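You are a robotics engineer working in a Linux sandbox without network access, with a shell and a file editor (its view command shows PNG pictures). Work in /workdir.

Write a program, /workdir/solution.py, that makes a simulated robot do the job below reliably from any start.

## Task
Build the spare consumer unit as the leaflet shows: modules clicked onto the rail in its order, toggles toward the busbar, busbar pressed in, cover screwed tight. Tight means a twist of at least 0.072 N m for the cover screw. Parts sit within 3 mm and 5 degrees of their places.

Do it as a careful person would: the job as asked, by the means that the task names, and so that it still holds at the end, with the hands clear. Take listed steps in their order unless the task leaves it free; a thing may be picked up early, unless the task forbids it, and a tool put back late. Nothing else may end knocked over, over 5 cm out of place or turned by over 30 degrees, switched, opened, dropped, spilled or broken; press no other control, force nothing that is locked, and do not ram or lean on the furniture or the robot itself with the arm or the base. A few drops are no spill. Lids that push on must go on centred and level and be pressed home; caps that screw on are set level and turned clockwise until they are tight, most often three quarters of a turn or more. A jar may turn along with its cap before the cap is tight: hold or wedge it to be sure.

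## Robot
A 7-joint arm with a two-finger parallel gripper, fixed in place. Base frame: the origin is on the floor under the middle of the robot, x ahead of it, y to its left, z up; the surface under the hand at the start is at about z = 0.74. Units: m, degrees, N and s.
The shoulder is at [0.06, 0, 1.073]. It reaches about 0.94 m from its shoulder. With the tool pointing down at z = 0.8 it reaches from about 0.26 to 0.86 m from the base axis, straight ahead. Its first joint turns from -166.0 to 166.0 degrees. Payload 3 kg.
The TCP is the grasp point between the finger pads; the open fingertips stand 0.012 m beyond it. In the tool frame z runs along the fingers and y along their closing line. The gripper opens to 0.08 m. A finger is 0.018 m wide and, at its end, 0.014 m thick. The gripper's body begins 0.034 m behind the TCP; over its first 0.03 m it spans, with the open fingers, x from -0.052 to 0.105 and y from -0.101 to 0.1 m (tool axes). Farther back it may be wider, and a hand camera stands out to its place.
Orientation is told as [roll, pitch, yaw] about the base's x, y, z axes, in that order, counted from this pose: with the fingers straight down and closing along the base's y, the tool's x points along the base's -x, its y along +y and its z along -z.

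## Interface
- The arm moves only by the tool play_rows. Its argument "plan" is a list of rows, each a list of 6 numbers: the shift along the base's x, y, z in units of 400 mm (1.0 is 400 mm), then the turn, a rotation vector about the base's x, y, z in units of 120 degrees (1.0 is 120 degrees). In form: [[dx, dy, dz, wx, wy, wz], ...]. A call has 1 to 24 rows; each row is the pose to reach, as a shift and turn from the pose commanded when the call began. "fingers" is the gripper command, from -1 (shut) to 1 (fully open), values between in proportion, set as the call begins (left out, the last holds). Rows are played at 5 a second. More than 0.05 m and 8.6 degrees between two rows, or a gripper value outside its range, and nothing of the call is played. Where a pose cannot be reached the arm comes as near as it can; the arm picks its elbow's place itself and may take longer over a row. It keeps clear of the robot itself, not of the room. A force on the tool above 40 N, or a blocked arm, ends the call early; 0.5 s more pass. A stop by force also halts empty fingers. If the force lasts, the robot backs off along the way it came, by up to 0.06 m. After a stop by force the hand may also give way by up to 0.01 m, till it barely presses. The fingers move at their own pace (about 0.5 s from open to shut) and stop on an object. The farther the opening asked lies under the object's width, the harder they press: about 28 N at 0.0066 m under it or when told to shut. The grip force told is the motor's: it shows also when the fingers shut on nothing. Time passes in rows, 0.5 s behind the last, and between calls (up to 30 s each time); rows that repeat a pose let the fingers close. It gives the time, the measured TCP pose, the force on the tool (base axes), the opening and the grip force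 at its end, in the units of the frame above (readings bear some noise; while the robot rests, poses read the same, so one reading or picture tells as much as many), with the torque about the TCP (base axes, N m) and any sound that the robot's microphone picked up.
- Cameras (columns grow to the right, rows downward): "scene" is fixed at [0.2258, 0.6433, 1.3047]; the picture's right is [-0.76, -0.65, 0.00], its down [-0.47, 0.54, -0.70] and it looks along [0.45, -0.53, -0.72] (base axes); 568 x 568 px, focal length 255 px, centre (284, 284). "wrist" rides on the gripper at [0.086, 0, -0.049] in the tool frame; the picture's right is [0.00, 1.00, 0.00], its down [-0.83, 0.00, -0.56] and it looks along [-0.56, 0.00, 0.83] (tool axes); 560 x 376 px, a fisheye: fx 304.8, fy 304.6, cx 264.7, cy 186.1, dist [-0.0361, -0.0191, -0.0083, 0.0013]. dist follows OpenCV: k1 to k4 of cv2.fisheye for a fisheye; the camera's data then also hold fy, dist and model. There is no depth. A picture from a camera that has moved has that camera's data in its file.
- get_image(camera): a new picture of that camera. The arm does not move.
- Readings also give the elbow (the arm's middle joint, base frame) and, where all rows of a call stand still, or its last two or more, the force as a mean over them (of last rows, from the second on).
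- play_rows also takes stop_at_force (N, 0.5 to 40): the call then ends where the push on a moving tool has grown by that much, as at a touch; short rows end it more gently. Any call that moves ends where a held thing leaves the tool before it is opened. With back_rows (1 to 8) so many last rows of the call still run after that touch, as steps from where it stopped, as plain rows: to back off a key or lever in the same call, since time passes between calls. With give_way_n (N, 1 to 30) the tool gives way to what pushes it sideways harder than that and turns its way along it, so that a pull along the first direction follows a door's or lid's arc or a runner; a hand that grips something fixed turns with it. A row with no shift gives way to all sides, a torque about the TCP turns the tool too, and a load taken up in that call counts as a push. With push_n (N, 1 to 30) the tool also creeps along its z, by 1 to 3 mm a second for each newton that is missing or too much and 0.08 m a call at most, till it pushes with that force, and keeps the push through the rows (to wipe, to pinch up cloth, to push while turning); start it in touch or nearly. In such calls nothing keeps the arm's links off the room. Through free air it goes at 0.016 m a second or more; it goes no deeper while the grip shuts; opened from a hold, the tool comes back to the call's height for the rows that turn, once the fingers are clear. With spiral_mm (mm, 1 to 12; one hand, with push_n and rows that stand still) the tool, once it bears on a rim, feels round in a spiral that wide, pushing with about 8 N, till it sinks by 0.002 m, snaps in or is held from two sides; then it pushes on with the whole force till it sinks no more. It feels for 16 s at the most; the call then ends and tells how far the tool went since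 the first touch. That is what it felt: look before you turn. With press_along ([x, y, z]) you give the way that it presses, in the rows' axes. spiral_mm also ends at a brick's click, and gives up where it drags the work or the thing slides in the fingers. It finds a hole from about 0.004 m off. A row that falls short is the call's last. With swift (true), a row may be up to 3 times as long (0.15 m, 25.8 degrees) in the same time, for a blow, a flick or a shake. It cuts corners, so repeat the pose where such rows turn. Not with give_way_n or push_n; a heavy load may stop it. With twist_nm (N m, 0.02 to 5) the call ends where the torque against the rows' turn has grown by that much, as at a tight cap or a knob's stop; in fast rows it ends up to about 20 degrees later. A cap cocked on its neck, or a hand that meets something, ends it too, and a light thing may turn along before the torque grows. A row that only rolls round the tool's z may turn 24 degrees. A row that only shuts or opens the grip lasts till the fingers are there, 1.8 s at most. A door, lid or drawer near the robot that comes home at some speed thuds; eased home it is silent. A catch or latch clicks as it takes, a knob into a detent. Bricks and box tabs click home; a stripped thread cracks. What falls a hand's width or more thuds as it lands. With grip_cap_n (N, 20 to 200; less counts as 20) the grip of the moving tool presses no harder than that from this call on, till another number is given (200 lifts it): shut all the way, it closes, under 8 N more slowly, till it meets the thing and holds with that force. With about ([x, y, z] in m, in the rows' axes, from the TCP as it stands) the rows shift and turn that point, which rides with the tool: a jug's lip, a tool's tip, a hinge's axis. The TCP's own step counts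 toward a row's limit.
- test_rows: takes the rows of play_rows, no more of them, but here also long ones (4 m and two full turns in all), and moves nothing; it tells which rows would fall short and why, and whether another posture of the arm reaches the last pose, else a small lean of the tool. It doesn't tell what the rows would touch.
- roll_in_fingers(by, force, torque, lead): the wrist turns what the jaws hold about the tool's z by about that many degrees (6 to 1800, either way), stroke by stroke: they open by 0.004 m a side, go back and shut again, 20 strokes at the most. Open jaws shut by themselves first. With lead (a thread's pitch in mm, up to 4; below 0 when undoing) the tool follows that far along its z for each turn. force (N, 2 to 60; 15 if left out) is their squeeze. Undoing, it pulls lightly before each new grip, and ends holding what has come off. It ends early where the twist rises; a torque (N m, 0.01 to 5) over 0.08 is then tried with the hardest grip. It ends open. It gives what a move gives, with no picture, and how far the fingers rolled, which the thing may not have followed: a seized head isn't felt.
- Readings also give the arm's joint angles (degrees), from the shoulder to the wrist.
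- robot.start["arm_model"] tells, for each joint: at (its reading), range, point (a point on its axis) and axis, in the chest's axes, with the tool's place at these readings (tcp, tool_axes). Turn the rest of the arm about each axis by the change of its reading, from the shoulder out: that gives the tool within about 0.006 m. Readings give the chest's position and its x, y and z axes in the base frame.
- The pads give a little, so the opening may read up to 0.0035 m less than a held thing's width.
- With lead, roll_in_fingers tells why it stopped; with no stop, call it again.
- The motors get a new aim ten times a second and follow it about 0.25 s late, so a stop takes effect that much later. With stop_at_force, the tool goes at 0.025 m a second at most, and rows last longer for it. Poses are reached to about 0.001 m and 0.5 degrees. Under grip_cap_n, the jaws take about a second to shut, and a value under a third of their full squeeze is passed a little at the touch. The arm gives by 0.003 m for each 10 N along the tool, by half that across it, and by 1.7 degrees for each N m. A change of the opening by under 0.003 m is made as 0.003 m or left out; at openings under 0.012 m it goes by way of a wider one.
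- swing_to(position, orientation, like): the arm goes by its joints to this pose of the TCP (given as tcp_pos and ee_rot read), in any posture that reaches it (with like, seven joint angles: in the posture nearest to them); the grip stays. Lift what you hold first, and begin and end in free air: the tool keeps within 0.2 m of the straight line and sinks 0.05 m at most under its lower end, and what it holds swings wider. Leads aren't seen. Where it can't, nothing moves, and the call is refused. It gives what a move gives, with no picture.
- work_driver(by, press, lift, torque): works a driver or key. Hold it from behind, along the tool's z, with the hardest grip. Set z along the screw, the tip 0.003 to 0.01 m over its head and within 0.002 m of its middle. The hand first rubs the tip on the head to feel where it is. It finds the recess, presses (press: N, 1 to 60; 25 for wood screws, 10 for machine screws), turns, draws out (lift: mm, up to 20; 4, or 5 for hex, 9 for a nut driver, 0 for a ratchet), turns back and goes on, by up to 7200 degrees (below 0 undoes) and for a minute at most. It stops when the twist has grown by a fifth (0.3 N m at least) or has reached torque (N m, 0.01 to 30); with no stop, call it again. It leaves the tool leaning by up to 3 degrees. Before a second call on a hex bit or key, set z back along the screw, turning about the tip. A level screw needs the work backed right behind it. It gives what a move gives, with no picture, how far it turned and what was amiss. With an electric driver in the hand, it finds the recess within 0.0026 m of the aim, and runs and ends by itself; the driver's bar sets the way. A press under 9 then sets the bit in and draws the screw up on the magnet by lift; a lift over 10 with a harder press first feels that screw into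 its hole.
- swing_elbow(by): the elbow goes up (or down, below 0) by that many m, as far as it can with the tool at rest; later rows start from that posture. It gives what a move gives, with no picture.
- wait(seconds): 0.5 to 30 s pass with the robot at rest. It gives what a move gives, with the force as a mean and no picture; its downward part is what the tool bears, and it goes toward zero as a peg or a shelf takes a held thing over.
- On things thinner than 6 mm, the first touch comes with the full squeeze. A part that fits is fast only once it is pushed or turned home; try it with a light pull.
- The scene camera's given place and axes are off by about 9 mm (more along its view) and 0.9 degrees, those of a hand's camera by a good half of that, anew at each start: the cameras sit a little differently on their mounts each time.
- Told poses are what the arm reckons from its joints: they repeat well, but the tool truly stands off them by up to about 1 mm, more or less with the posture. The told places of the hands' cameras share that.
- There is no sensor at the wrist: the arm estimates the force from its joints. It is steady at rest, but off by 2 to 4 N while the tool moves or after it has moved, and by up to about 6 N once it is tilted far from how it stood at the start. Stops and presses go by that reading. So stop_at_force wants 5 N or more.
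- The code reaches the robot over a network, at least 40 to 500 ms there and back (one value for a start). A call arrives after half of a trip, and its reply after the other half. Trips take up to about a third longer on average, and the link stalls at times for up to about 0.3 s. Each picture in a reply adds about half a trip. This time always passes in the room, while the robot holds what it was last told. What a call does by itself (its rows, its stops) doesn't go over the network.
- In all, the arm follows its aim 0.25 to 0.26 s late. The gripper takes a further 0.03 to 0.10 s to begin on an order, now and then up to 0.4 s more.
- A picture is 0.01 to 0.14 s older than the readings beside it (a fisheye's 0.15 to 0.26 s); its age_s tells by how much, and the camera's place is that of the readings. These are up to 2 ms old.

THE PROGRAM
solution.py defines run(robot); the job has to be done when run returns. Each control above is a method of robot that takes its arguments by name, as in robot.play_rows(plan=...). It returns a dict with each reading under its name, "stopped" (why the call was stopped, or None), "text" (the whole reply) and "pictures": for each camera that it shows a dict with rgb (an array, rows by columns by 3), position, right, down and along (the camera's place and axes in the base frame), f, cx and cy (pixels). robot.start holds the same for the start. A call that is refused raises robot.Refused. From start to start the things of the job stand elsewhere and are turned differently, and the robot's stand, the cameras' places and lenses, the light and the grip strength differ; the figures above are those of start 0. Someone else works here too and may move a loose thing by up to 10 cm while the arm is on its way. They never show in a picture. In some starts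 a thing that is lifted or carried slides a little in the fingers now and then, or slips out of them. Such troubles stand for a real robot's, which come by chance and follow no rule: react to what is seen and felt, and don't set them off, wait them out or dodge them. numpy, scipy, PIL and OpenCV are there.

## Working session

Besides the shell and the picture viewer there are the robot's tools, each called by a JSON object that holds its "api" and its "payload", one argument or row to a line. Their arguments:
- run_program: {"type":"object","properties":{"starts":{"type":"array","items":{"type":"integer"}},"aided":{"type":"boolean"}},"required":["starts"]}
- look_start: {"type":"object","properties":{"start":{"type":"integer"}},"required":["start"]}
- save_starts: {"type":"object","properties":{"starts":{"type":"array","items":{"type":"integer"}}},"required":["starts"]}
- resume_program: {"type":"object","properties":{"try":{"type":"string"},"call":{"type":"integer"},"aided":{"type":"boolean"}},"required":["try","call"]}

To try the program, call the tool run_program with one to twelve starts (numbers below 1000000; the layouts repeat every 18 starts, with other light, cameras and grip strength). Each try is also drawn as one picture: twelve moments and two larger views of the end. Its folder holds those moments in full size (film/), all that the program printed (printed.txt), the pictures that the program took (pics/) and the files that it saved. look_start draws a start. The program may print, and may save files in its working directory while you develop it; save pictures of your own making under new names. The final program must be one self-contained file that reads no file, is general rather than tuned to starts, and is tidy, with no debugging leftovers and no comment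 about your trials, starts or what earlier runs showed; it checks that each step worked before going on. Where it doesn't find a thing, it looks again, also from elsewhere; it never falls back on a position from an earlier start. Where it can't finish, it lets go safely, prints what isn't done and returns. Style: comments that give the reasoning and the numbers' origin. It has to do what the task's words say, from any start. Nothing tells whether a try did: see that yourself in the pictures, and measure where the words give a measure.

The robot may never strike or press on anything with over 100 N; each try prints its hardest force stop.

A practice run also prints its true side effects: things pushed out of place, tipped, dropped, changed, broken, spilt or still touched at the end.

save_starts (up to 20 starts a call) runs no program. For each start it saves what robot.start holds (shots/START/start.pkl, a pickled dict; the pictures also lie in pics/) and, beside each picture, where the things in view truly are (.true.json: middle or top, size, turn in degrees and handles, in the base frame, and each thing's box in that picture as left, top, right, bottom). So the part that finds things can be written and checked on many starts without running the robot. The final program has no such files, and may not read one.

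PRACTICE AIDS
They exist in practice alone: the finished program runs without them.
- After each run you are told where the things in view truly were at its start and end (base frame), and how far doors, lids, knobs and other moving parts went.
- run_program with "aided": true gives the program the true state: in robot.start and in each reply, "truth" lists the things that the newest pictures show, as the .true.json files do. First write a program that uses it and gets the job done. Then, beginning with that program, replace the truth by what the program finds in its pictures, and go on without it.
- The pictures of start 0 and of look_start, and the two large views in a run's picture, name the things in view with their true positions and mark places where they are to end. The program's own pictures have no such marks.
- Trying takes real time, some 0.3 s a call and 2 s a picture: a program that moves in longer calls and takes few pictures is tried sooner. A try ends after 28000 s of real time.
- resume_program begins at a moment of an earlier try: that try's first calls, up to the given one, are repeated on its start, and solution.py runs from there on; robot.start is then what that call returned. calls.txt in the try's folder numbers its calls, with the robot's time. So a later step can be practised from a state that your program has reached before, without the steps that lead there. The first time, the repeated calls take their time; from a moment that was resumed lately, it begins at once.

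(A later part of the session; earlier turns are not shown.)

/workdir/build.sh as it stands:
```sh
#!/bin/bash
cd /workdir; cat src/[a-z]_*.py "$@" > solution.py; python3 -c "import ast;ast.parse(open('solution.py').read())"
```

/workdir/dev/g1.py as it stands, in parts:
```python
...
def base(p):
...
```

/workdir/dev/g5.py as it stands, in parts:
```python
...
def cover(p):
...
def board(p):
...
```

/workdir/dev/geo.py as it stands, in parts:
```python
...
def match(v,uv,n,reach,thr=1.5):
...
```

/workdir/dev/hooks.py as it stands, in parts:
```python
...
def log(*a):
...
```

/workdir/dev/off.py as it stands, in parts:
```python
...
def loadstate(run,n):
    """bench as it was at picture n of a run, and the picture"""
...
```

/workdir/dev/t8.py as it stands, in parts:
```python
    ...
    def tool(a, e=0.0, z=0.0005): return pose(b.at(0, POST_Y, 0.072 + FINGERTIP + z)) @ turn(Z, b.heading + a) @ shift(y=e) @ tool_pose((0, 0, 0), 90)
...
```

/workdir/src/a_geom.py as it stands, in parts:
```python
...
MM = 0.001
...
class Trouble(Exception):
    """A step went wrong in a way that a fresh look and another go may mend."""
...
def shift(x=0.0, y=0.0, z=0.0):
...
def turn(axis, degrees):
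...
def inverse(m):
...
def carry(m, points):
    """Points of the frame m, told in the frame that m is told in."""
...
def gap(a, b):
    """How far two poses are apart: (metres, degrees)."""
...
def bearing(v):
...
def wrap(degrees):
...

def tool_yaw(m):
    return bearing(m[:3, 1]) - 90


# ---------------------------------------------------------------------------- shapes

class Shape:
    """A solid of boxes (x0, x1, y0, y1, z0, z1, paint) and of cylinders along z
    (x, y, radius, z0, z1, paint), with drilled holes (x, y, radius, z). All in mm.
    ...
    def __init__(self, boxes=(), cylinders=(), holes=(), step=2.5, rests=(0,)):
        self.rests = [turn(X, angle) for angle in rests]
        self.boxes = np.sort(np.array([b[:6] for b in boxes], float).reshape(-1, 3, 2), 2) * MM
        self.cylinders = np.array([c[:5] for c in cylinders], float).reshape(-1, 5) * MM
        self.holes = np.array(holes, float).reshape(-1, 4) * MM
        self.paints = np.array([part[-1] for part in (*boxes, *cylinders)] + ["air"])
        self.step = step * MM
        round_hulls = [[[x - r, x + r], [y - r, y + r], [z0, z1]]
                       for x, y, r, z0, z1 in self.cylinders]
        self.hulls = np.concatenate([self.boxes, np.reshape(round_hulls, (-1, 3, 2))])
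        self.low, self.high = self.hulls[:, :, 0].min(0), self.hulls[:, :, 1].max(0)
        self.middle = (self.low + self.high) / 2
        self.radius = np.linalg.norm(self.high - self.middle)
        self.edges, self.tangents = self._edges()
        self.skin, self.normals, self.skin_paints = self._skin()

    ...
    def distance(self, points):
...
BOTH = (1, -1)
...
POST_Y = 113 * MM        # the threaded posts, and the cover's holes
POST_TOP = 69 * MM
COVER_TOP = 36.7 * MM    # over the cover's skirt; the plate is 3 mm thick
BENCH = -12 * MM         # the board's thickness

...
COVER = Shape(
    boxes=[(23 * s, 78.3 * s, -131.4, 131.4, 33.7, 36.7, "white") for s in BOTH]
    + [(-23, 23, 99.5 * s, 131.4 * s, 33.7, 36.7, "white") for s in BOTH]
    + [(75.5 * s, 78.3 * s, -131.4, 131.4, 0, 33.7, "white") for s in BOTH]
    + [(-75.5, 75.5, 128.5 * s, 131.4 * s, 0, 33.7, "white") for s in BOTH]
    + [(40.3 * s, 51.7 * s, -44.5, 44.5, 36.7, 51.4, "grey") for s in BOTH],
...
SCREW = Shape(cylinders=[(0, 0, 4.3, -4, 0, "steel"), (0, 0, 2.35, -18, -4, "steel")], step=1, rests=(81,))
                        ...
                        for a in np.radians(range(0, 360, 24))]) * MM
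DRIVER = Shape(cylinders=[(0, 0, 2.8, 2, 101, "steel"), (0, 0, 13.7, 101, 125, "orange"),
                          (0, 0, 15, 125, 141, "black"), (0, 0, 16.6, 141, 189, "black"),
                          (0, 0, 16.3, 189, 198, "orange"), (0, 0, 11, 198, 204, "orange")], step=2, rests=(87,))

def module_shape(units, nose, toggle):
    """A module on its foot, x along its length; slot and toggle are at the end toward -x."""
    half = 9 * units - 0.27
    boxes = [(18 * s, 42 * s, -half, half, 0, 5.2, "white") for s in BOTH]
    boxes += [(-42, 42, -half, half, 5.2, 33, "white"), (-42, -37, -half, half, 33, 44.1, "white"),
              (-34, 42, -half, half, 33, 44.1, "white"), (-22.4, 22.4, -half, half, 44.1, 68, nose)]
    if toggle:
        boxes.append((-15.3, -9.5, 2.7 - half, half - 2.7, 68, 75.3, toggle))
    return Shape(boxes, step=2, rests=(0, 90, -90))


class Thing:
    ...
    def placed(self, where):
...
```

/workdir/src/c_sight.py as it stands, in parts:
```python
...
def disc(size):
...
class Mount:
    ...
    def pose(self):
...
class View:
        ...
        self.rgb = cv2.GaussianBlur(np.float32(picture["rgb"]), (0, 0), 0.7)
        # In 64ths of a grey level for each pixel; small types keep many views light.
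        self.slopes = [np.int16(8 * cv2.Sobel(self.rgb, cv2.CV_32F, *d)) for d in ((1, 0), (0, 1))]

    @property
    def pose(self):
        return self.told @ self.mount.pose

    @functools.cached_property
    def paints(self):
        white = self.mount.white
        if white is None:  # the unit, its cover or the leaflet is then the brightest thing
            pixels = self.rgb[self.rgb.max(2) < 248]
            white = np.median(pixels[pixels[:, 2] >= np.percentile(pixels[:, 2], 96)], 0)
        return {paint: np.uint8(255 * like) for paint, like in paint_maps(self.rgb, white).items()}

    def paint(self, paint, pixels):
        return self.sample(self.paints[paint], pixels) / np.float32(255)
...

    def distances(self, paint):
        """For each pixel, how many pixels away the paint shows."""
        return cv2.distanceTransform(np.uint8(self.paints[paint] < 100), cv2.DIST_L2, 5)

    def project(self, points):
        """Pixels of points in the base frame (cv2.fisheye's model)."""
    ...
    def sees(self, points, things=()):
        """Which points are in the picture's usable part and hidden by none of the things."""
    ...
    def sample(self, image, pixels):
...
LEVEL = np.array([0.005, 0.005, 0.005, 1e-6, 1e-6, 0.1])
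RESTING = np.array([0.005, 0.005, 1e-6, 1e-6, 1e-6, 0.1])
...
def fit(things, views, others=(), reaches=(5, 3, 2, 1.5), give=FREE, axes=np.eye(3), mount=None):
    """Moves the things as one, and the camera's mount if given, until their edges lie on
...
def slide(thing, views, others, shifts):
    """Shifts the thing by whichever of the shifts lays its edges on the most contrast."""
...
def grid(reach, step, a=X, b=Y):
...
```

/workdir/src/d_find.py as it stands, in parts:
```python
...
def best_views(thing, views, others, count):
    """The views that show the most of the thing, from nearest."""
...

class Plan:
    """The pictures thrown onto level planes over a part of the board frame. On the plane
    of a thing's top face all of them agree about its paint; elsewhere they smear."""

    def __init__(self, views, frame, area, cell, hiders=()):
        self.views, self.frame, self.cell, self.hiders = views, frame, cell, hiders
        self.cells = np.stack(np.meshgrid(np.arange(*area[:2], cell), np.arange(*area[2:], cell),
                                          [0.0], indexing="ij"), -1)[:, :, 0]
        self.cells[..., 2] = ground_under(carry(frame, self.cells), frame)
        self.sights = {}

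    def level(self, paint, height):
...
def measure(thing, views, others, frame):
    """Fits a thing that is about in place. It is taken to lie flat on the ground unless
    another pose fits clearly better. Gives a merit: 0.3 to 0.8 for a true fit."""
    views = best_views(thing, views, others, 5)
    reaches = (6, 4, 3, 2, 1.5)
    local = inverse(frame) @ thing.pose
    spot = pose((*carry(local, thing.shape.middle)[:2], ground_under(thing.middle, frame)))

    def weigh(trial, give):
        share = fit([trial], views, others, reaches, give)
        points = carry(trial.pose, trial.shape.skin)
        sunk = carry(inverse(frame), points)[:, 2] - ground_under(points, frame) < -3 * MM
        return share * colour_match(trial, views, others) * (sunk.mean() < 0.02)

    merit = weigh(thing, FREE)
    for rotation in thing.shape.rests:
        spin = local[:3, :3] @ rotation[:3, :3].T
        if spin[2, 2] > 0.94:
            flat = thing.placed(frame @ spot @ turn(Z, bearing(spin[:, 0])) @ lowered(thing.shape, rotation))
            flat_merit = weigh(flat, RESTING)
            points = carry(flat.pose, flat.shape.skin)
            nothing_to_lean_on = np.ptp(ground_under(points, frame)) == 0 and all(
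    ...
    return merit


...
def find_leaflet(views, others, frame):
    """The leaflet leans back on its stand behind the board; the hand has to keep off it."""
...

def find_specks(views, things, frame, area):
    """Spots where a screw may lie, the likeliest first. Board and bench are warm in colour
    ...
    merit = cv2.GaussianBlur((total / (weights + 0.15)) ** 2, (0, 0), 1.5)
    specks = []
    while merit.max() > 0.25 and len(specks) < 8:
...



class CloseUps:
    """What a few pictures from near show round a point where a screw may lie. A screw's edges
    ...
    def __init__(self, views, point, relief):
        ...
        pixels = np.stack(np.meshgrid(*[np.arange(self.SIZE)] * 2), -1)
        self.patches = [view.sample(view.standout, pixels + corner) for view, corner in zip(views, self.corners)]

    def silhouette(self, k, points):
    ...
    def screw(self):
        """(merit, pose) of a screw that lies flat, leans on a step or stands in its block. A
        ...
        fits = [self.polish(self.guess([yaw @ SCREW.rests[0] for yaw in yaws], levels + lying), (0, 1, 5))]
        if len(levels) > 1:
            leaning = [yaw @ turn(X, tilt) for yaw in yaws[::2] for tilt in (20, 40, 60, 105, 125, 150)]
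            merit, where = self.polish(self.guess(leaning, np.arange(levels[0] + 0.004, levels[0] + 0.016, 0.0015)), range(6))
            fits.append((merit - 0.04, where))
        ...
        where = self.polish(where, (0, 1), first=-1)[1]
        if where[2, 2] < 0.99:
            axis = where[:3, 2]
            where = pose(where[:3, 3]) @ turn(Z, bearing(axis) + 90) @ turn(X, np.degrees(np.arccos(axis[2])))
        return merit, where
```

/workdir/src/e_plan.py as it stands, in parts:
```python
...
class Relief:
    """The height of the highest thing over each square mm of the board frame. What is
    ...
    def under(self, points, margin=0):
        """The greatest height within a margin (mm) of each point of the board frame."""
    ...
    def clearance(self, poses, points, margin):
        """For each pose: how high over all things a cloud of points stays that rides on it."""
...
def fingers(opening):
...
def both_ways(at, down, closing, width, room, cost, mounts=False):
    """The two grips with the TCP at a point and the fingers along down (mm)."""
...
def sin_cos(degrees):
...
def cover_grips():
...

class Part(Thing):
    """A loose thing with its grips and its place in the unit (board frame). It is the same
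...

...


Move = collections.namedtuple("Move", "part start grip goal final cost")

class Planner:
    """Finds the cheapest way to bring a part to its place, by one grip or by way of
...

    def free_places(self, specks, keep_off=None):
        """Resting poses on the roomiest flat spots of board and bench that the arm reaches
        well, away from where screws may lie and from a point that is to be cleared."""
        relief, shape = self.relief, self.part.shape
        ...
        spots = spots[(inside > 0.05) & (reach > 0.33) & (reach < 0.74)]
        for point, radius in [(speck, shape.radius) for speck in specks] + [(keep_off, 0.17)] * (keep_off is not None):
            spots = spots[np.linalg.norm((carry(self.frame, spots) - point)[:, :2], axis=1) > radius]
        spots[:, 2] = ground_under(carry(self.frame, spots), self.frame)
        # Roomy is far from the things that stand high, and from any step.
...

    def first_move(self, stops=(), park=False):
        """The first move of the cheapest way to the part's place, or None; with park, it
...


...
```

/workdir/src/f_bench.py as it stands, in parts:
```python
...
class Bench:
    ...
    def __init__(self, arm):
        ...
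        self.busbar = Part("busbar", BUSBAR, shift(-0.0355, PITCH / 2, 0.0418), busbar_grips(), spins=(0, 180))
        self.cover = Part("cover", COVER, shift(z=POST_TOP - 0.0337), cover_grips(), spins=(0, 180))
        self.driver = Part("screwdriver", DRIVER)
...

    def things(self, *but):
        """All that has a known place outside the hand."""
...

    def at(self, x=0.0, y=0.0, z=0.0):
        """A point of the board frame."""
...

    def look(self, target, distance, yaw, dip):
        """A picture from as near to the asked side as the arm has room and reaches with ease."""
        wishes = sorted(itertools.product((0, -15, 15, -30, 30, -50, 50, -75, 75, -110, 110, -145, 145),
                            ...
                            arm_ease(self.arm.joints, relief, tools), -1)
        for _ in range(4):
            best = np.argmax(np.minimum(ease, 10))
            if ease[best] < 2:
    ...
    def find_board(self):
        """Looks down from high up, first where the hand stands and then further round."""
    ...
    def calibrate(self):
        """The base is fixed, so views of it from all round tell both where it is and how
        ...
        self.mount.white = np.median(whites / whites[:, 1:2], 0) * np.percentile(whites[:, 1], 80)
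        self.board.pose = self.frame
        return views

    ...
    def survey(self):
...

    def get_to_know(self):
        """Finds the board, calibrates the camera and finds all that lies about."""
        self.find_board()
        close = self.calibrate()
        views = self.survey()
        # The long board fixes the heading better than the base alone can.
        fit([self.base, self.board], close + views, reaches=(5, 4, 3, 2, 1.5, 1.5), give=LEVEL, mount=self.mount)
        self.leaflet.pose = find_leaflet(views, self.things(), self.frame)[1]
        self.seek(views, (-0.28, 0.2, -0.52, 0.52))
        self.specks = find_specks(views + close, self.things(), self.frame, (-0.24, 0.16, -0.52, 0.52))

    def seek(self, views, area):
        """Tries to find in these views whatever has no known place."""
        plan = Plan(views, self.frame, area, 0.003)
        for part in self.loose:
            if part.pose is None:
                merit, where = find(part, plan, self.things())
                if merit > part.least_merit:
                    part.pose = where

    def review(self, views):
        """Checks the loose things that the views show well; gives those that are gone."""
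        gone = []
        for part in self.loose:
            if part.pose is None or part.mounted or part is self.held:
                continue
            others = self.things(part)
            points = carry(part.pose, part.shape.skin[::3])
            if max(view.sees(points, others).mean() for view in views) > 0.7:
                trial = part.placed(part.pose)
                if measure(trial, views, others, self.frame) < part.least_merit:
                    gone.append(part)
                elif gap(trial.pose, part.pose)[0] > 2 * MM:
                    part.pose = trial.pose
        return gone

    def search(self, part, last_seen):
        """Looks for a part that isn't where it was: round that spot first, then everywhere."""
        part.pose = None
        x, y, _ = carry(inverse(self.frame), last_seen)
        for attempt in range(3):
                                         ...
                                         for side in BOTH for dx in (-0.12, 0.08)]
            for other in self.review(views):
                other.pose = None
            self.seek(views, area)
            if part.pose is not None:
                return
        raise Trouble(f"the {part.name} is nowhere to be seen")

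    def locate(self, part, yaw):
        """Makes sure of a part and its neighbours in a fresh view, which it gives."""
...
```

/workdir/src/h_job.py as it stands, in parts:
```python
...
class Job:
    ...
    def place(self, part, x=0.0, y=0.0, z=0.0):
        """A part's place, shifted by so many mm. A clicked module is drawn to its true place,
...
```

```bash
cd /workdir; export OMP_NUM_THREADS=1; cat > dev/m2.py <<'E'
from off import *
import re
for run in sys.argv[1:]:
    L=open(f'/workdir/runs/{run}/log.txt').read().split('\n')
    for i,l in enumerate(L):
        m=re.match(r'\[\d+s v(\d+)\]   press True \((.*?)\) up',l)
        if not m: continue
        b,v=loadstate(run,int(m[1]))
        if b.held not in b.modules: continue
        p=np.array(eval(m[2]))-b.held.place[:3,3]*1e3
        held=b.held.placed(v.tool@b.in_hand)
        out=[]
        for withm in (0,1):
            fixed=[b.base.placed(b.frame)]+[t.placed(t.pose) for t in b.modules if t.mounted and withm]
            others=[held]+[t for t in b.things(b.base) if not(withm and t in b.modules and t.mounted)]
            for give in (RESTING,LEVEL):
                f=[t.placed(t.pose) for t in fixed]
                sh=fit(f,[v],others,(3,2,1.5,1.5),give)
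                d=(inverse(b.frame)@f[0].pose@b.held.place)[:3,3]-b.held.place[:3,3]
                out.append(f"{sh:.2f} {d[0]*1e3:5.1f} {d[1]*1e3:5.1f} {d[2]*1e3:5.1f}")
        print(run[4:],m[1],f"{b.held.name[:6]:6} yaw {wrap(tool_yaw(v.tool)-b.heading):4.0f} snapped {p[0]:5.1f} {p[1]:5.1f} {p[2]:5.1f} |",' | '.join(out))
E
./o m2.py 012_start11 012_start13 011_start11 011_start13 010_start4 009_start13
```

```text
start11 31 main s yaw  -90 snapped   0.4   0.4  -0.1 | 0.78   0.0  -0.0  -0.0 | 0.78   0.1  -0.1  -0.2 | 0.78   0.0  -0.0  -0.0 | 0.78   0.1  -0.1  -0.2
start11 61 safety yaw   90 snapped   0.5   0.1   0.4 | 0.78  -0.1   0.2   0.0 | 0.78  -0.1   0.2   0.1 | 0.71  -0.1   0.3  -0.0 | 0.71  -0.1   0.3  -0.0
start11 65 green  yaw   90 snapped   0.2   0.4  -0.3 | 0.89  -0.2   0.0  -0.0 | 0.89  -0.2   0.0  -0.1 | 0.68  -0.1   0.1  -0.0 | 0.68  -0.1   0.2  -0.2
start11 69 red br yaw   90 snapped   0.5  -0.2   0.3 | 0.87  -0.0   0.2   0.0 | 0.87  -0.0   0.1   0.1 | 0.64  -0.0   0.2   0.0 | 0.64  -0.0   0.2   0.0
start11 77 blue b yaw   90 snapped   0.7   0.5  -0.3 | 0.90   0.4   0.2  -0.0 | 0.90   0.4   0.3  -0.4 | 0.67   0.4   0.1  -0.0 | 0.67   0.4   0.2  -0.5
start11 81 blue b yaw   90 snapped   0.9   0.1   0.1 | 0.87   0.4   0.3  -0.0 | 0.87   0.4   0.3  -0.0 | 0.66   0.3   0.2  -0.0 | 0.67   0.4   0.3  -0.1
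start11 85 yellow yaw   90 snapped   1.0   0.5  -0.0 | 0.84   0.6   0.6  -0.0 | 0.84   0.6   0.7  -0.0 | 0.62   0.6   0.2  -0.0 | 0.62   0.6   0.3  -0.1
start11 89 yellow yaw   90 snapped   1.6   0.7   0.1 | 0.84   1.0   0.8  -0.0 | 0.85   1.0   0.9  -0.2 | 0.65   0.9   0.7  -0.0 | 0.65   1.0   0.8  -0.2
start11 93 blank  yaw   90 snapped   1.6   0.6   0.1 | 0.83   1.0   0.7  -0.0 | 0.84   1.0   0.7  -0.0 | 0.59   1.1   0.5  -0.0 | 0.58   1.1   0.5  -0.1
start13 23 main s yaw   90 snapped   1.0  -0.1   0.2 | 0.70  -0.1   0.4  -0.0 | 0.69  -0.1   0.5  -0.2 | 0.70  -0.1   0.4  -0.0 | 0.69  -0.1   0.5  -0.2
start13 27 safety yaw   90 snapped   0.5   0.8  -0.2 | 0.79  -0.4   0.5  -0.0 | 0.79  -0.4   0.5  -0.3 | 0.71  -0.3   0.3  -0.0 | 0.72  -0.3   0.3  -0.3
start13 31 green  yaw   90 snapped   0.9   0.4   0.1 | 0.80  -0.1   0.0   0.0 | 0.80  -0.1   0.0   0.1 | 0.63  -0.1   0.1   0.0 | 0.62  -0.1   0.1   0.0
start13 35 red br yaw   90 snapped   0.8  -0.2  -0.1 | 0.79  -0.1  -0.1  -0.0 | 0.81  -0.1   0.0  -0.3 | 0.58   0.0  -0.1  -0.0 | 0.60  -0.0   0.1  -0.4
start13 39 blue b yaw   90 snapped   0.6   0.5   0.3 | 0.80  -0.1   0.4   0.0 | 0.81  -0.1   0.4   0.1 | 0.59  -0.1   0.3   0.0 | 0.60  -0.1   0.2   0.1
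start13 43 blue b yaw   90 snapped   0.9  -0.0  -0.1 | 0.81   0.3   0.0  -0.0 | 0.79   0.3   0.0  -0.1 | 0.59   0.3  -0.0  -0.0 | 0.60   0.3   0.1  -0.2
start13 47 yellow yaw   90 snapped   1.3   1.2   0.2 | 0.78  -0.3   0.5   0.0 | 0.78  -0.3   0.5   0.0 | 0.58  -0.2   0.3  -0.0 | 0.58  -0.2   0.3  -0.1
start13 56 yellow yaw   90 snapped   1.2   0.9  -0.0 | 0.76   0.1   0.5  -0.0 | 0.75   0.2   0.6  -0.3 | 0.56   0.3   0.1  -0.0 | 0.55   0.3   0.2  -0.3
start13 60 blank  yaw   90 snapped   0.9   0.8  -0.0 | 0.82   0.4   0.3  -0.0 | 0.82   0.4   0.4  -0.2 | 0.59   0.4   0.6  -0.0 | 0.60   0.4   0.7  -0.3
start13 64 blank  yaw  -90 snapped  -2.0   0.9   0.3 | 0.70  -2.5   0.9   0.0 | 0.70  -2.5   0.9   0.0 | 0.53  -2.5   0.9   0.0 | 0.51  -2.4   0.9   0.1
start13 23 main s yaw   90 snapped   1.0   0.3   0.1 | 0.72  -0.2   0.4  -0.0 | 0.72  -0.2   0.4  -0.1 | 0.72  -0.2   0.4  -0.0 | 0.72  -0.2   0.4  -0.1
start13 27 safety yaw   90 snapped   0.6   0.3   0.1 | 0.79  -0.1   0.3  -0.0 | 0.79  -0.1   0.3  -0.1 | 0.70  -0.1   0.1  -0.0 | 0.70  -0.1   0.2  -0.2
start13 31 green  yaw   90 snapped   0.7   0.2   0.3 | 0.80  -0.2   0.2   0.0 | 0.81  -0.2   0.2   0.0 | 0.61  -0.1   0.3  -0.0 | 0.62  -0.1   0.3  -0.0
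start13 35 red br yaw   90 snapped   0.8   0.3  -0.0 | 0.81  -0.1  -0.1   0.0 | 0.81  -0.1  -0.1   0.1 | 0.62  -0.0  -0.1   0.0 | 0.62  -0.0  -0.1  -0.0
start13 39 blue b yaw   90 snapped   0.7   0.5  -0.1 | 0.80  -0.1   0.3   0.0 | 0.81  -0.1   0.3   0.1 | 0.61  -0.1   0.3   0.0 | 0.61  -0.1   0.3   0.1
start13 43 blue b yaw   90 snapped   0.3   0.7   0.3 | 0.84  -0.0   0.2   0.0 | 0.84  -0.0   0.2   0.1 | 0.61  -0.0   0.2  -0.0 | 0.61  -0.0   0.2  -0.0
start13 47 yellow yaw   90 snapped   0.8   0.4  -0.0 | 0.81  -0.1   0.5  -0.0 | 0.81  -0.1   0.5  -0.0 | 0.58  -0.1   0.0  -0.0 | 0.58  -0.1   0.0  -0.1
```

```bash
cd /workdir; export OMP_NUM_THREADS=1; cat > dev/ed.py <<'E'
def sub(f,a,b):
    f='/workdir/'+f; s=open(f).read(); assert s.count(a)==1,(f,s.count(a),a); open(f,'w').write(s.replace(a,b))
def between(f,a,z,b):
    """replace from the start of a up to (not including) z; z=None: to the end"""
    f='/workdir/'+f; s=open(f).read(); assert s.count(a)==1,(f,s.count(a),a); i=s.index(a); j=len(s) if z is None else s.index(z,i+1); open(f,'w').write(s[:i]+b+s[j:])
E
PYTHONPATH=dev python3 - <<'E'
from ed import *
# --- geometry
sub('src/a_geom.py','''def tool_yaw(m):
    return bearing(m[:3, 1]) - 90
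''','''def tool_yaw(m):
    return bearing(m[:3, 1]) - 90


def unrolled(m):
    """The pose of a thing that is round about its z, rolled so that its x is level."""
    return pose(m[:3, 3]) @ turn(Z, bearing(m[:3, 2]) + 90) @ turn(X, np.degrees(np.arccos(m[2, 2])))
''')
sub('src/a_geom.py','''        self.step = step * MM
''','''        self.step, self.round = step * MM, not boxes
''')
between('src/a_geom.py','DRIVER = Shape(','\n\ndef module_shape','''DRIVER = Shape(cylinders=[(0, 0, 2.7, 1, 104, "steel"), (0, 0, 12.7, 104, 128, "orange"),
                          (0, 0, 13.8, 128, 141, "black"), (0, 0, 15.2, 141, 160, "black"), (0, 0, 16, 160, 191, "black"),
                          (0, 0, 15.7, 191, 198, "orange"), (0, 0, 11, 198, 204, "orange")], step=2, rests=(87,))
''')
# --- sight
between('src/c_sight.py','''    @functools.cached_property
    def warmth(self):''','    def distances(self, paint):','''    def tone(self, on_white):
        """A measure in which steel is some 0.2 lower than the ground that it lies on: on the
        warm wood the ratio of red to blue, on white the brightness."""
        log = np.log(self.rgb + 4)
        return 0.5 * log[..., 1] if on_white else log[..., 0] - log[..., 2]

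''')
# --- find
between('src/d_find.py','def find_specks(','    specks = []','''def find_specks(views, things, ground, area):
    """Spots where a screw may lie, the likeliest first: small hollows in the pictures' tone."""
    cells = level_cells(area, 1.5 * MM)
    cells[..., 2] = ground.under(cells) + 4 * MM
    points, on_cover = carry(ground.frame, cells), cells[..., 2] > COVER_TOP
    total, weights = np.zeros((2, *cells.shape[:2]), np.float32)
    for view in views:
        seen = view.sees(points.reshape(-1, 3), things).reshape(total.shape)
        seen, pixels = cv2.erode(np.uint8(seen), disc(3)) > 0, view.project(points)
        tone = np.where(on_cover, *(view.sample(view.tone(on_white), pixels) for on_white in (True, False)))
        tone = cv2.GaussianBlur(tone, (0, 0), 0.8)
        filled = cv2.dilate(np.where(seen, tone, np.float32(-9)), disc(11))
        filled = cv2.erode(np.where(seen, filled, np.float32(9)), disc(11))
        toward = view.pose[:3, 3] - points
        weight = seen * (0.25 * toward[..., 2] / (toward ** 2).sum(-1)) ** 2
        total += weight * np.sqrt(view.paint("steel", pixels) * np.clip((filled - tone) / 0.2, 0, 1))
        weights += weight
    merit = cv2.GaussianBlur((total / (weights + 0.15)) ** 2, (0, 0), 1.5)
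''')
sub('src/d_find.py','''        self.cells = np.stack(np.meshgrid(np.arange(*area[:2], cell), np.arange(*area[2:], cell),
                                          [0.0], indexing="ij"), -1)[:, :, 0]
''','''        self.cells = level_cells(area, cell)
''')
sub('src/d_find.py','''class Plan:''','''def level_cells(area, cell):
    return np.stack(np.meshgrid(np.arange(*area[:2], cell), np.arange(*area[2:], cell), [0.0], indexing="ij"), -1)[:, :, 0]


class Plan:''')
sub('src/d_find.py','''        self.patches = [view.sample(view.standout, pixels + corner) for view, corner in zip(views, self.corners)]
''','''        on_cover = relief.under(carry(inverse(relief.frame), point)) > COVER_TOP
        tones = [view.sample(view.tone(on_cover), pixels + corner) for view, corner in zip(views, self.corners)]
        self.patches = [np.clip((cv2.morphologyEx(tone, cv2.MORPH_CLOSE, disc(31)) - tone - 0.03) / 0.15, 0, 1)
                        for tone in tones]
''')
sub('src/d_find.py','''        if len(levels) > 1:
            leaning = [yaw @ turn(X, tilt) for yaw in yaws[::2] for tilt in (20, 40, 60, 105, 125, 150)]
''','''        for tilts in ((20, 40, 60), (105, 125, 150)) if len(levels) > 1 else ():  # head up, tip up
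            leaning = [yaw @ turn(X, tilt) for yaw in yaws[::2] for tilt in tilts]
''')
sub('src/d_find.py','''        if where[2, 2] < 0.99:
            axis = where[:3, 2]
            where = pose(where[:3, 3]) @ turn(Z, bearing(axis) + 90) @ turn(X, np.degrees(np.arccos(axis[2])))
        return merit, where''','''        return merit, unrolled(where) if where[2, 2] < 0.99 else where''')
sub('src/d_find.py','''    views = best_views(thing, views, others, 5)
    reaches = (6, 4, 3, 2, 1.5)
''','''    views = best_views(thing, views, others, 5)
    reaches = (6, 4, 3, 2, 1.5)
    if thing.shape.round:
        thing.pose = unrolled(thing.pose)
''')
# --- plan
between('src/e_plan.py','class Part(Thing):','Move = collections','''def screw_grips():
    """By the head, which comes 2.5 mm inside the fingers' ends and as far inside their
    corners, so that leaning fingers reach it on the ground. Leaning by 50 degrees there, the
    most that the hand allows, they have to lean by 31 degrees to hold it upright."""
    grips = both_ways((0, 0, 8.8), -Z, X, 8.4, 4, 0, mounts=True)
    for lean, x in itertools.product((31, 41, 56, 81, 106, 130, 155), (-6.2, 0, 6.2)):
        s, c = sin_cos(lean)
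        grips += both_ways((0, -x * c - 9.8 * s, -2 - x * s + 9.8 * c), (0, s, -c), X, 8.4, 4,
                           0.5 * (lean > 31), mounts=lean < 45)
    s, c = sin_cos(81)
    for x in (-6, 0, 6):  # end to end, for one that lies along an edge
        grips += both_ways((x, -9.2 * s, -9 + 9.2 * c), (0, s, -c), np.array([0, c, s]), 18, 3.5, 1 + abs(x) / 6)
    return grips


def driver_grips():
    """By the handle, so near to its butt that this can swing in between the fingers."""
    return [grip for lean in (57, 72, 87) for s, c in [sin_cos(lean)]
            for grip in both_ways((0, -s, 178 + c), (0, s, -c), X, 32.5, 8, 0, mounts=lean < 60)]


class Part(Thing):
    """A loose thing with its grips and its place in the unit (base's frame). It is the same
    again when turned about its z by any of spins."""

    def __init__(self, name, shape, place, grips, spins=(0,)):
        super().__init__(name, shape)
        self.place, self.grips, self.spins = place, grips, spins
        self.mounted, self.failures = False, collections.Counter()
        # True edge fits have merits from 0.35 up, false ones up to 0.1; the driver's shape is
        # rough. A screw's silhouette gives 0.7 or more, a stain on the bench up to 0.55.
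        self.least_merit = 0.62 if shape is SCREW else 0.12 if shape is DRIVER else 0.2

    def spun(self, where):
        return [where @ turn(Z, spin) for spin in self.spins]


''')
sub('src/e_plan.py','''    def free_places(self, specks, keep_off=None):
        """Resting poses on the roomiest flat spots of board and bench that the arm reaches
        well, away from where screws may lie and from a point that is to be cleared."""''','''    def free_places(self, keep_off=None):
        """Resting poses on the roomiest flat spots of board and bench that the arm reaches
        well, away from a point that is to be cleared."""''')
sub('src/e_plan.py','''        for point, radius in [(speck, shape.radius) for speck in specks] + [(keep_off, 0.17)] * (keep_off is not None):
            spots = spots[np.linalg.norm((carry(self.frame, spots) - point)[:, :2], axis=1) > radius]
''','''        if keep_off is not None:
            spots = spots[np.linalg.norm((carry(self.frame, spots) - keep_off)[:, :2], axis=1) > 0.17]
''')
between('src/e_plan.py','    def first_move(self',None,'''    def first_move(self, goals, stops=()):
        """The first move of the cheapest way to one of the goals, or None; without goals, it
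        ends on one of the stops. Each putting down costs 3, each metre carried to it 2."""
        part = self.part
        starts, places = part.spun(part.pose), [*goals, *stops]
        taking = self.costs(starts)
        if not places or not np.isfinite(taking).any():
            return None
        costs = self.costs(places)
        costs[:len(goals), [not grip.mounts for grip in part.grips]] = np.inf
        away = np.array([np.linalg.norm(place[:3, 3] - starts[0][:3, 3]) for place in places])
        left = np.r_[np.zeros(len(goals)), np.full(len(stops), np.inf)]
        for _ in range(3):
            by_grip = (costs + left[:, None]).min(0)
            left = np.minimum(left, (costs + by_grip).min(1) + 3 + 2 * away)
        if not goals:  # where it is easily taken again
            left = costs.min(1) + 2 * away
        total = taking.min(0) + costs + left[:, None]
        place, grip = np.unravel_index(total.argmin(), total.shape)
        if np.isfinite(total.min()):
            return Move(part, starts[taking[:, grip].argmin()], part.grips[grip], places[place],
                        bool(place < len(goals)), total.min())
        return None


def next_move(joints, part, goals, things, frame):
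    """The next move that brings a part nearer to its goals: of the part itself, or else
    of one of the fewest loose neighbours without which there is room to take it."""
    def planner(mover, gone=()):
        return Planner(joints, mover, [t for t in things if t is not mover and t not in gone], frame)

    def best(planner):
        direct = planner.first_move(goals)
        if direct and direct.cost < 3.5:  # no way by a stop costs less
            return direct
        return planner.first_move(goals, planner.free_places(None if goals else part.middle))

    move = best(planner(part))
    if move:
        return move
    near = sorted((t for t in things if t is not part and isinstance(t, Part) and not t.mounted),
                  key=lambda t: t.shape.distance(carry(inverse(t.pose), [part.middle]))[0])[:5]
    for gone in itertools.chain(*(itertools.combinations(near, count) for count in (1, 2, 3, 4))):
        if best(planner(part, gone)):
            for mover in map(planner, gone):
                move = mover.first_move((), mover.free_places(part.middle))
                if move:
                    return move
    raise Trouble(f"there is no way to take the {part.name}")
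''')
# --- bench
between('src/f_bench.py','        self.cover = Part("cover"','    def at(self','''        self.cover = Part("cover", COVER, shift(z=POST_TOP - 0.0337), cover_grips())
        # A screw is let go with its tip 5 mm into the cover.
        self.screws = [Part("cover screw", SCREW, shift(0, side * POST_Y, PLATE + 0.013), screw_grips(), range(0, 360, 15))
                       for side in BOTH]
        self.driver = Part("screwdriver", DRIVER, pose(CORNER + 0.012 * Y) @ turn(X, -57), driver_grips(), (0, 180))
        # Large and coloured things first: each that is found rules out guesses for the rest.
        self.loose = [self.cover, self.driver, *self.modules[2:8], *self.modules[:2], self.modules[8], self.busbar]
        self.held, self.in_hand = None, None

    def things(self, *but):
        """All that has a known place outside the hand."""
        return [t for t in (self.base, self.board, self.leaflet, *self.loose, *self.screws)
                if t.pose is not None and t is not self.held and t not in but]

    @property
    def frame(self):
        return self.board.pose if self.board.pose is not None else self.base.pose

    @property
    def heading(self):
        return bearing(self.frame[:3, 0])

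    def ground(self):
        """What a screw may lie on."""
        return Relief([self.board] + [self.cover] * self.cover.mounted, self.frame)

''')
sub('src/a_geom.py','''BENCH = -12 * MM ''','''PLATE = 72 * MM          # the cover's top face once it rests on the posts
CORNER = np.array([-169.8, -167.7, 6]) * MM  # between the board and the end of the screws' block
BENCH = -12 * MM ''')
sub('src/f_bench.py','''    def look(self, target, distance, yaw, dip):
        """A picture from as near to the asked side as the arm has room and reaches with ease."""''','''    def look(self, target, distance, yaw, dip, unhidden=False):
        """A picture from as near to the asked side as the arm has room and reaches with ease,
        and if so asked, from where nothing hides the target."""''')
sub('src/f_bench.py','''        for _ in range(4):
            best = np.argmax(np.minimum(ease, 10))''','''        if unhidden:
            sight = Relief(self.things(*self.screws), self.frame).clearance(
                tools @ self.camera, np.outer(np.arange(0.02, distance - 0.012, 0.003), Z), 4)
            ease = np.where(sight > 0, ease, np.minimum(ease, 2))
        for _ in range(4):
            best = np.argmax(np.minimum(ease, 10))''')
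sub('src/f_bench.py','''        self.board.pose = self.frame
        return views''','''        return views''')
between('src/f_bench.py','    def get_to_know(self):','    def seek(self','''    def get_to_know(self):
        """Finds the board, calibrates the camera and finds all that lies about."""
        self.board.pose = None
        self.find_board()
        close = self.calibrate()
        self.board.pose = self.base.pose
        views = self.survey()
        # The long board fixes the heading better than the base alone can.
        fit([self.base, self.board], close + views, reaches=(5, 4, 3, 2, 1.5, 1.5), give=LEVEL, mount=self.mount)
        self.leaflet.pose = find_leaflet(views, self.things(self.leaflet), self.frame)[1]
        self.seek(views, (-0.28, 0.2, -0.52, 0.52))
        self.seek_screws(views + close, (-0.24, 0.16, -0.52, 0.52), self.screws)

    def align(self, view):
        """The base slides when it is pushed with 12 N, and the arm's reckoning is off by up to
        1 mm with its posture. So each part is aimed at the unit as its last picture shows it."""
        shown = self.cover if self.cover.mounted else self.base
        others = self.things(shown) + ([self.held.placed(view.tool @ self.in_hand)] if self.held else [])
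        for reach in (0, 0.015, 0.11):
            trial = shown.placed(shown.pose)
            slide(trial, [view], others, grid(reach, max(MM, reach / 50)))
            if fit([trial], [view], others, (4, 3, 2, 1.5), RESTING) > 0.5:
                break
        else:
            raise Trouble("the unit isn't where it was")
        moved = trial.pose @ inverse(shown.pose)
        for thing in self.things():
            if thing is self.base or getattr(thing, "mounted", False):
                thing.pose = moved @ thing.pose

    def examine(self, point):
        """Looks from near at a point where a screw may lie: (merit, pose, views). Two views
        will do for one that clearly lies flat; which way up a leaning one is takes more."""
        merit, where, views = 0.0, None, []
        for yaw, dip in ((0, 82), (75, 62), (-75, 62), (130, 70)):
            try:
                views.append(self.look(point, 0.14, bearing(point) + yaw, dip, unhidden=True))
            except NoWay:
                continue
            merit, where = CloseUps(views, point, self.ground()).screw()
            plain = abs(where[2, 2] - SCREW.rests[0][2, 2]) < 0.01 or where[2, 2] > 0.99
            if merit < min(0.6, 0.25 + 0.15 * len(views)) or len(views) > 1 and merit > 0.75 and plain:
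                break
        return merit, where, views

    def seek_screws(self, views, area, screws):
        """Tries to find, by what these views show, those of the screws that have no known place."""
        for speck in find_specks(views, self.things(), self.ground(), area):
            missing = [screw for screw in screws if screw.pose is None]
            if missing and all(np.linalg.norm(s.middle - speck) > 0.015 for s in self.screws if s.pose is not None):
                merit, where, _ = self.examine(speck)
                if merit > missing[0].least_merit:
                    missing[0].pose = where

    def measure(self, part, views):
        """Measures a part anew that is about where it was; tells whether it is there."""
        if part.shape is SCREW:
            merit, where = CloseUps(views, part.middle, self.ground()).screw()
        else:
            trial = part.placed(part.pose)
            merit, where = measure(trial, views, self.things(part), self.frame), trial.pose
        if merit > part.least_merit:
            part.pose = min(part.spun(where), key=lambda m: gap(m, part.pose)[1])
        return merit > part.least_merit

''')
between('src/f_bench.py','            for other in self.review(views):','''        raise Trouble(f"the {part.name} is nowhere''','''            for other in self.review(views):
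                other.pose = None
            self.seek(views, area)
            if part.shape is SCREW:
                self.seek_screws(views, area, [part])
            if part.pose is not None:
                return
''')
between('src/f_bench.py','    def locate(self',None,'''    def locate(self, part):
        """Makes sure of a part and its neighbours in fresh views, which it gives."""
        for _ in range(3):
            if part.pose is None:
                self.search(part, self.at())
            views = [self.look(part.middle, 0.23, bearing(part.middle), 72)]
            gone = self.review(views)
            if part.shape is SCREW and not gone:
                merit, where, views = self.examine(part.middle)
                if merit > part.least_merit:
                    part.pose = where
                else:
                    gone = [part]
            if not gone:
                return views
            for missed in gone:
                if missed.pose is not None:
                    self.search(missed, missed.middle)
        raise Trouble(f"the things round the {part.name} are unclear")
''')
E
./build.sh; grep -n "CORNER" src/*.py | cut -c1-120
```

```text
src/a_geom.py:230:CORNER = np.array([-169.8, -167.7, 6]) * MM  # between the board and the end of the screws' block
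src/e_plan.py:7:    CORNER, SIZE = np.array([-0.4, -0.75]), np.array([900, 1500])
src/e_plan.py:15:            footprint = cv2.convexHull(np.int32((corners[:, :2] - self.CORNER)[:, ::-1] / MM * 16))
src/e_plan.py:26:        cells = np.clip((points[..., :2] - self.CORNER) / MM + 0.5, 0, self.SIZE - 1).astype(np.int32)
src/e_plan.py:219:        cells = np.int32((spots[:, :2] - relief.CORNER) / MM).T
src/f_bench.py:39:        self.driver = Part("screwdriver", DRIVER, pose(CORNER + 0.012 * Y) @ turn(X, -57), driver_grip
```

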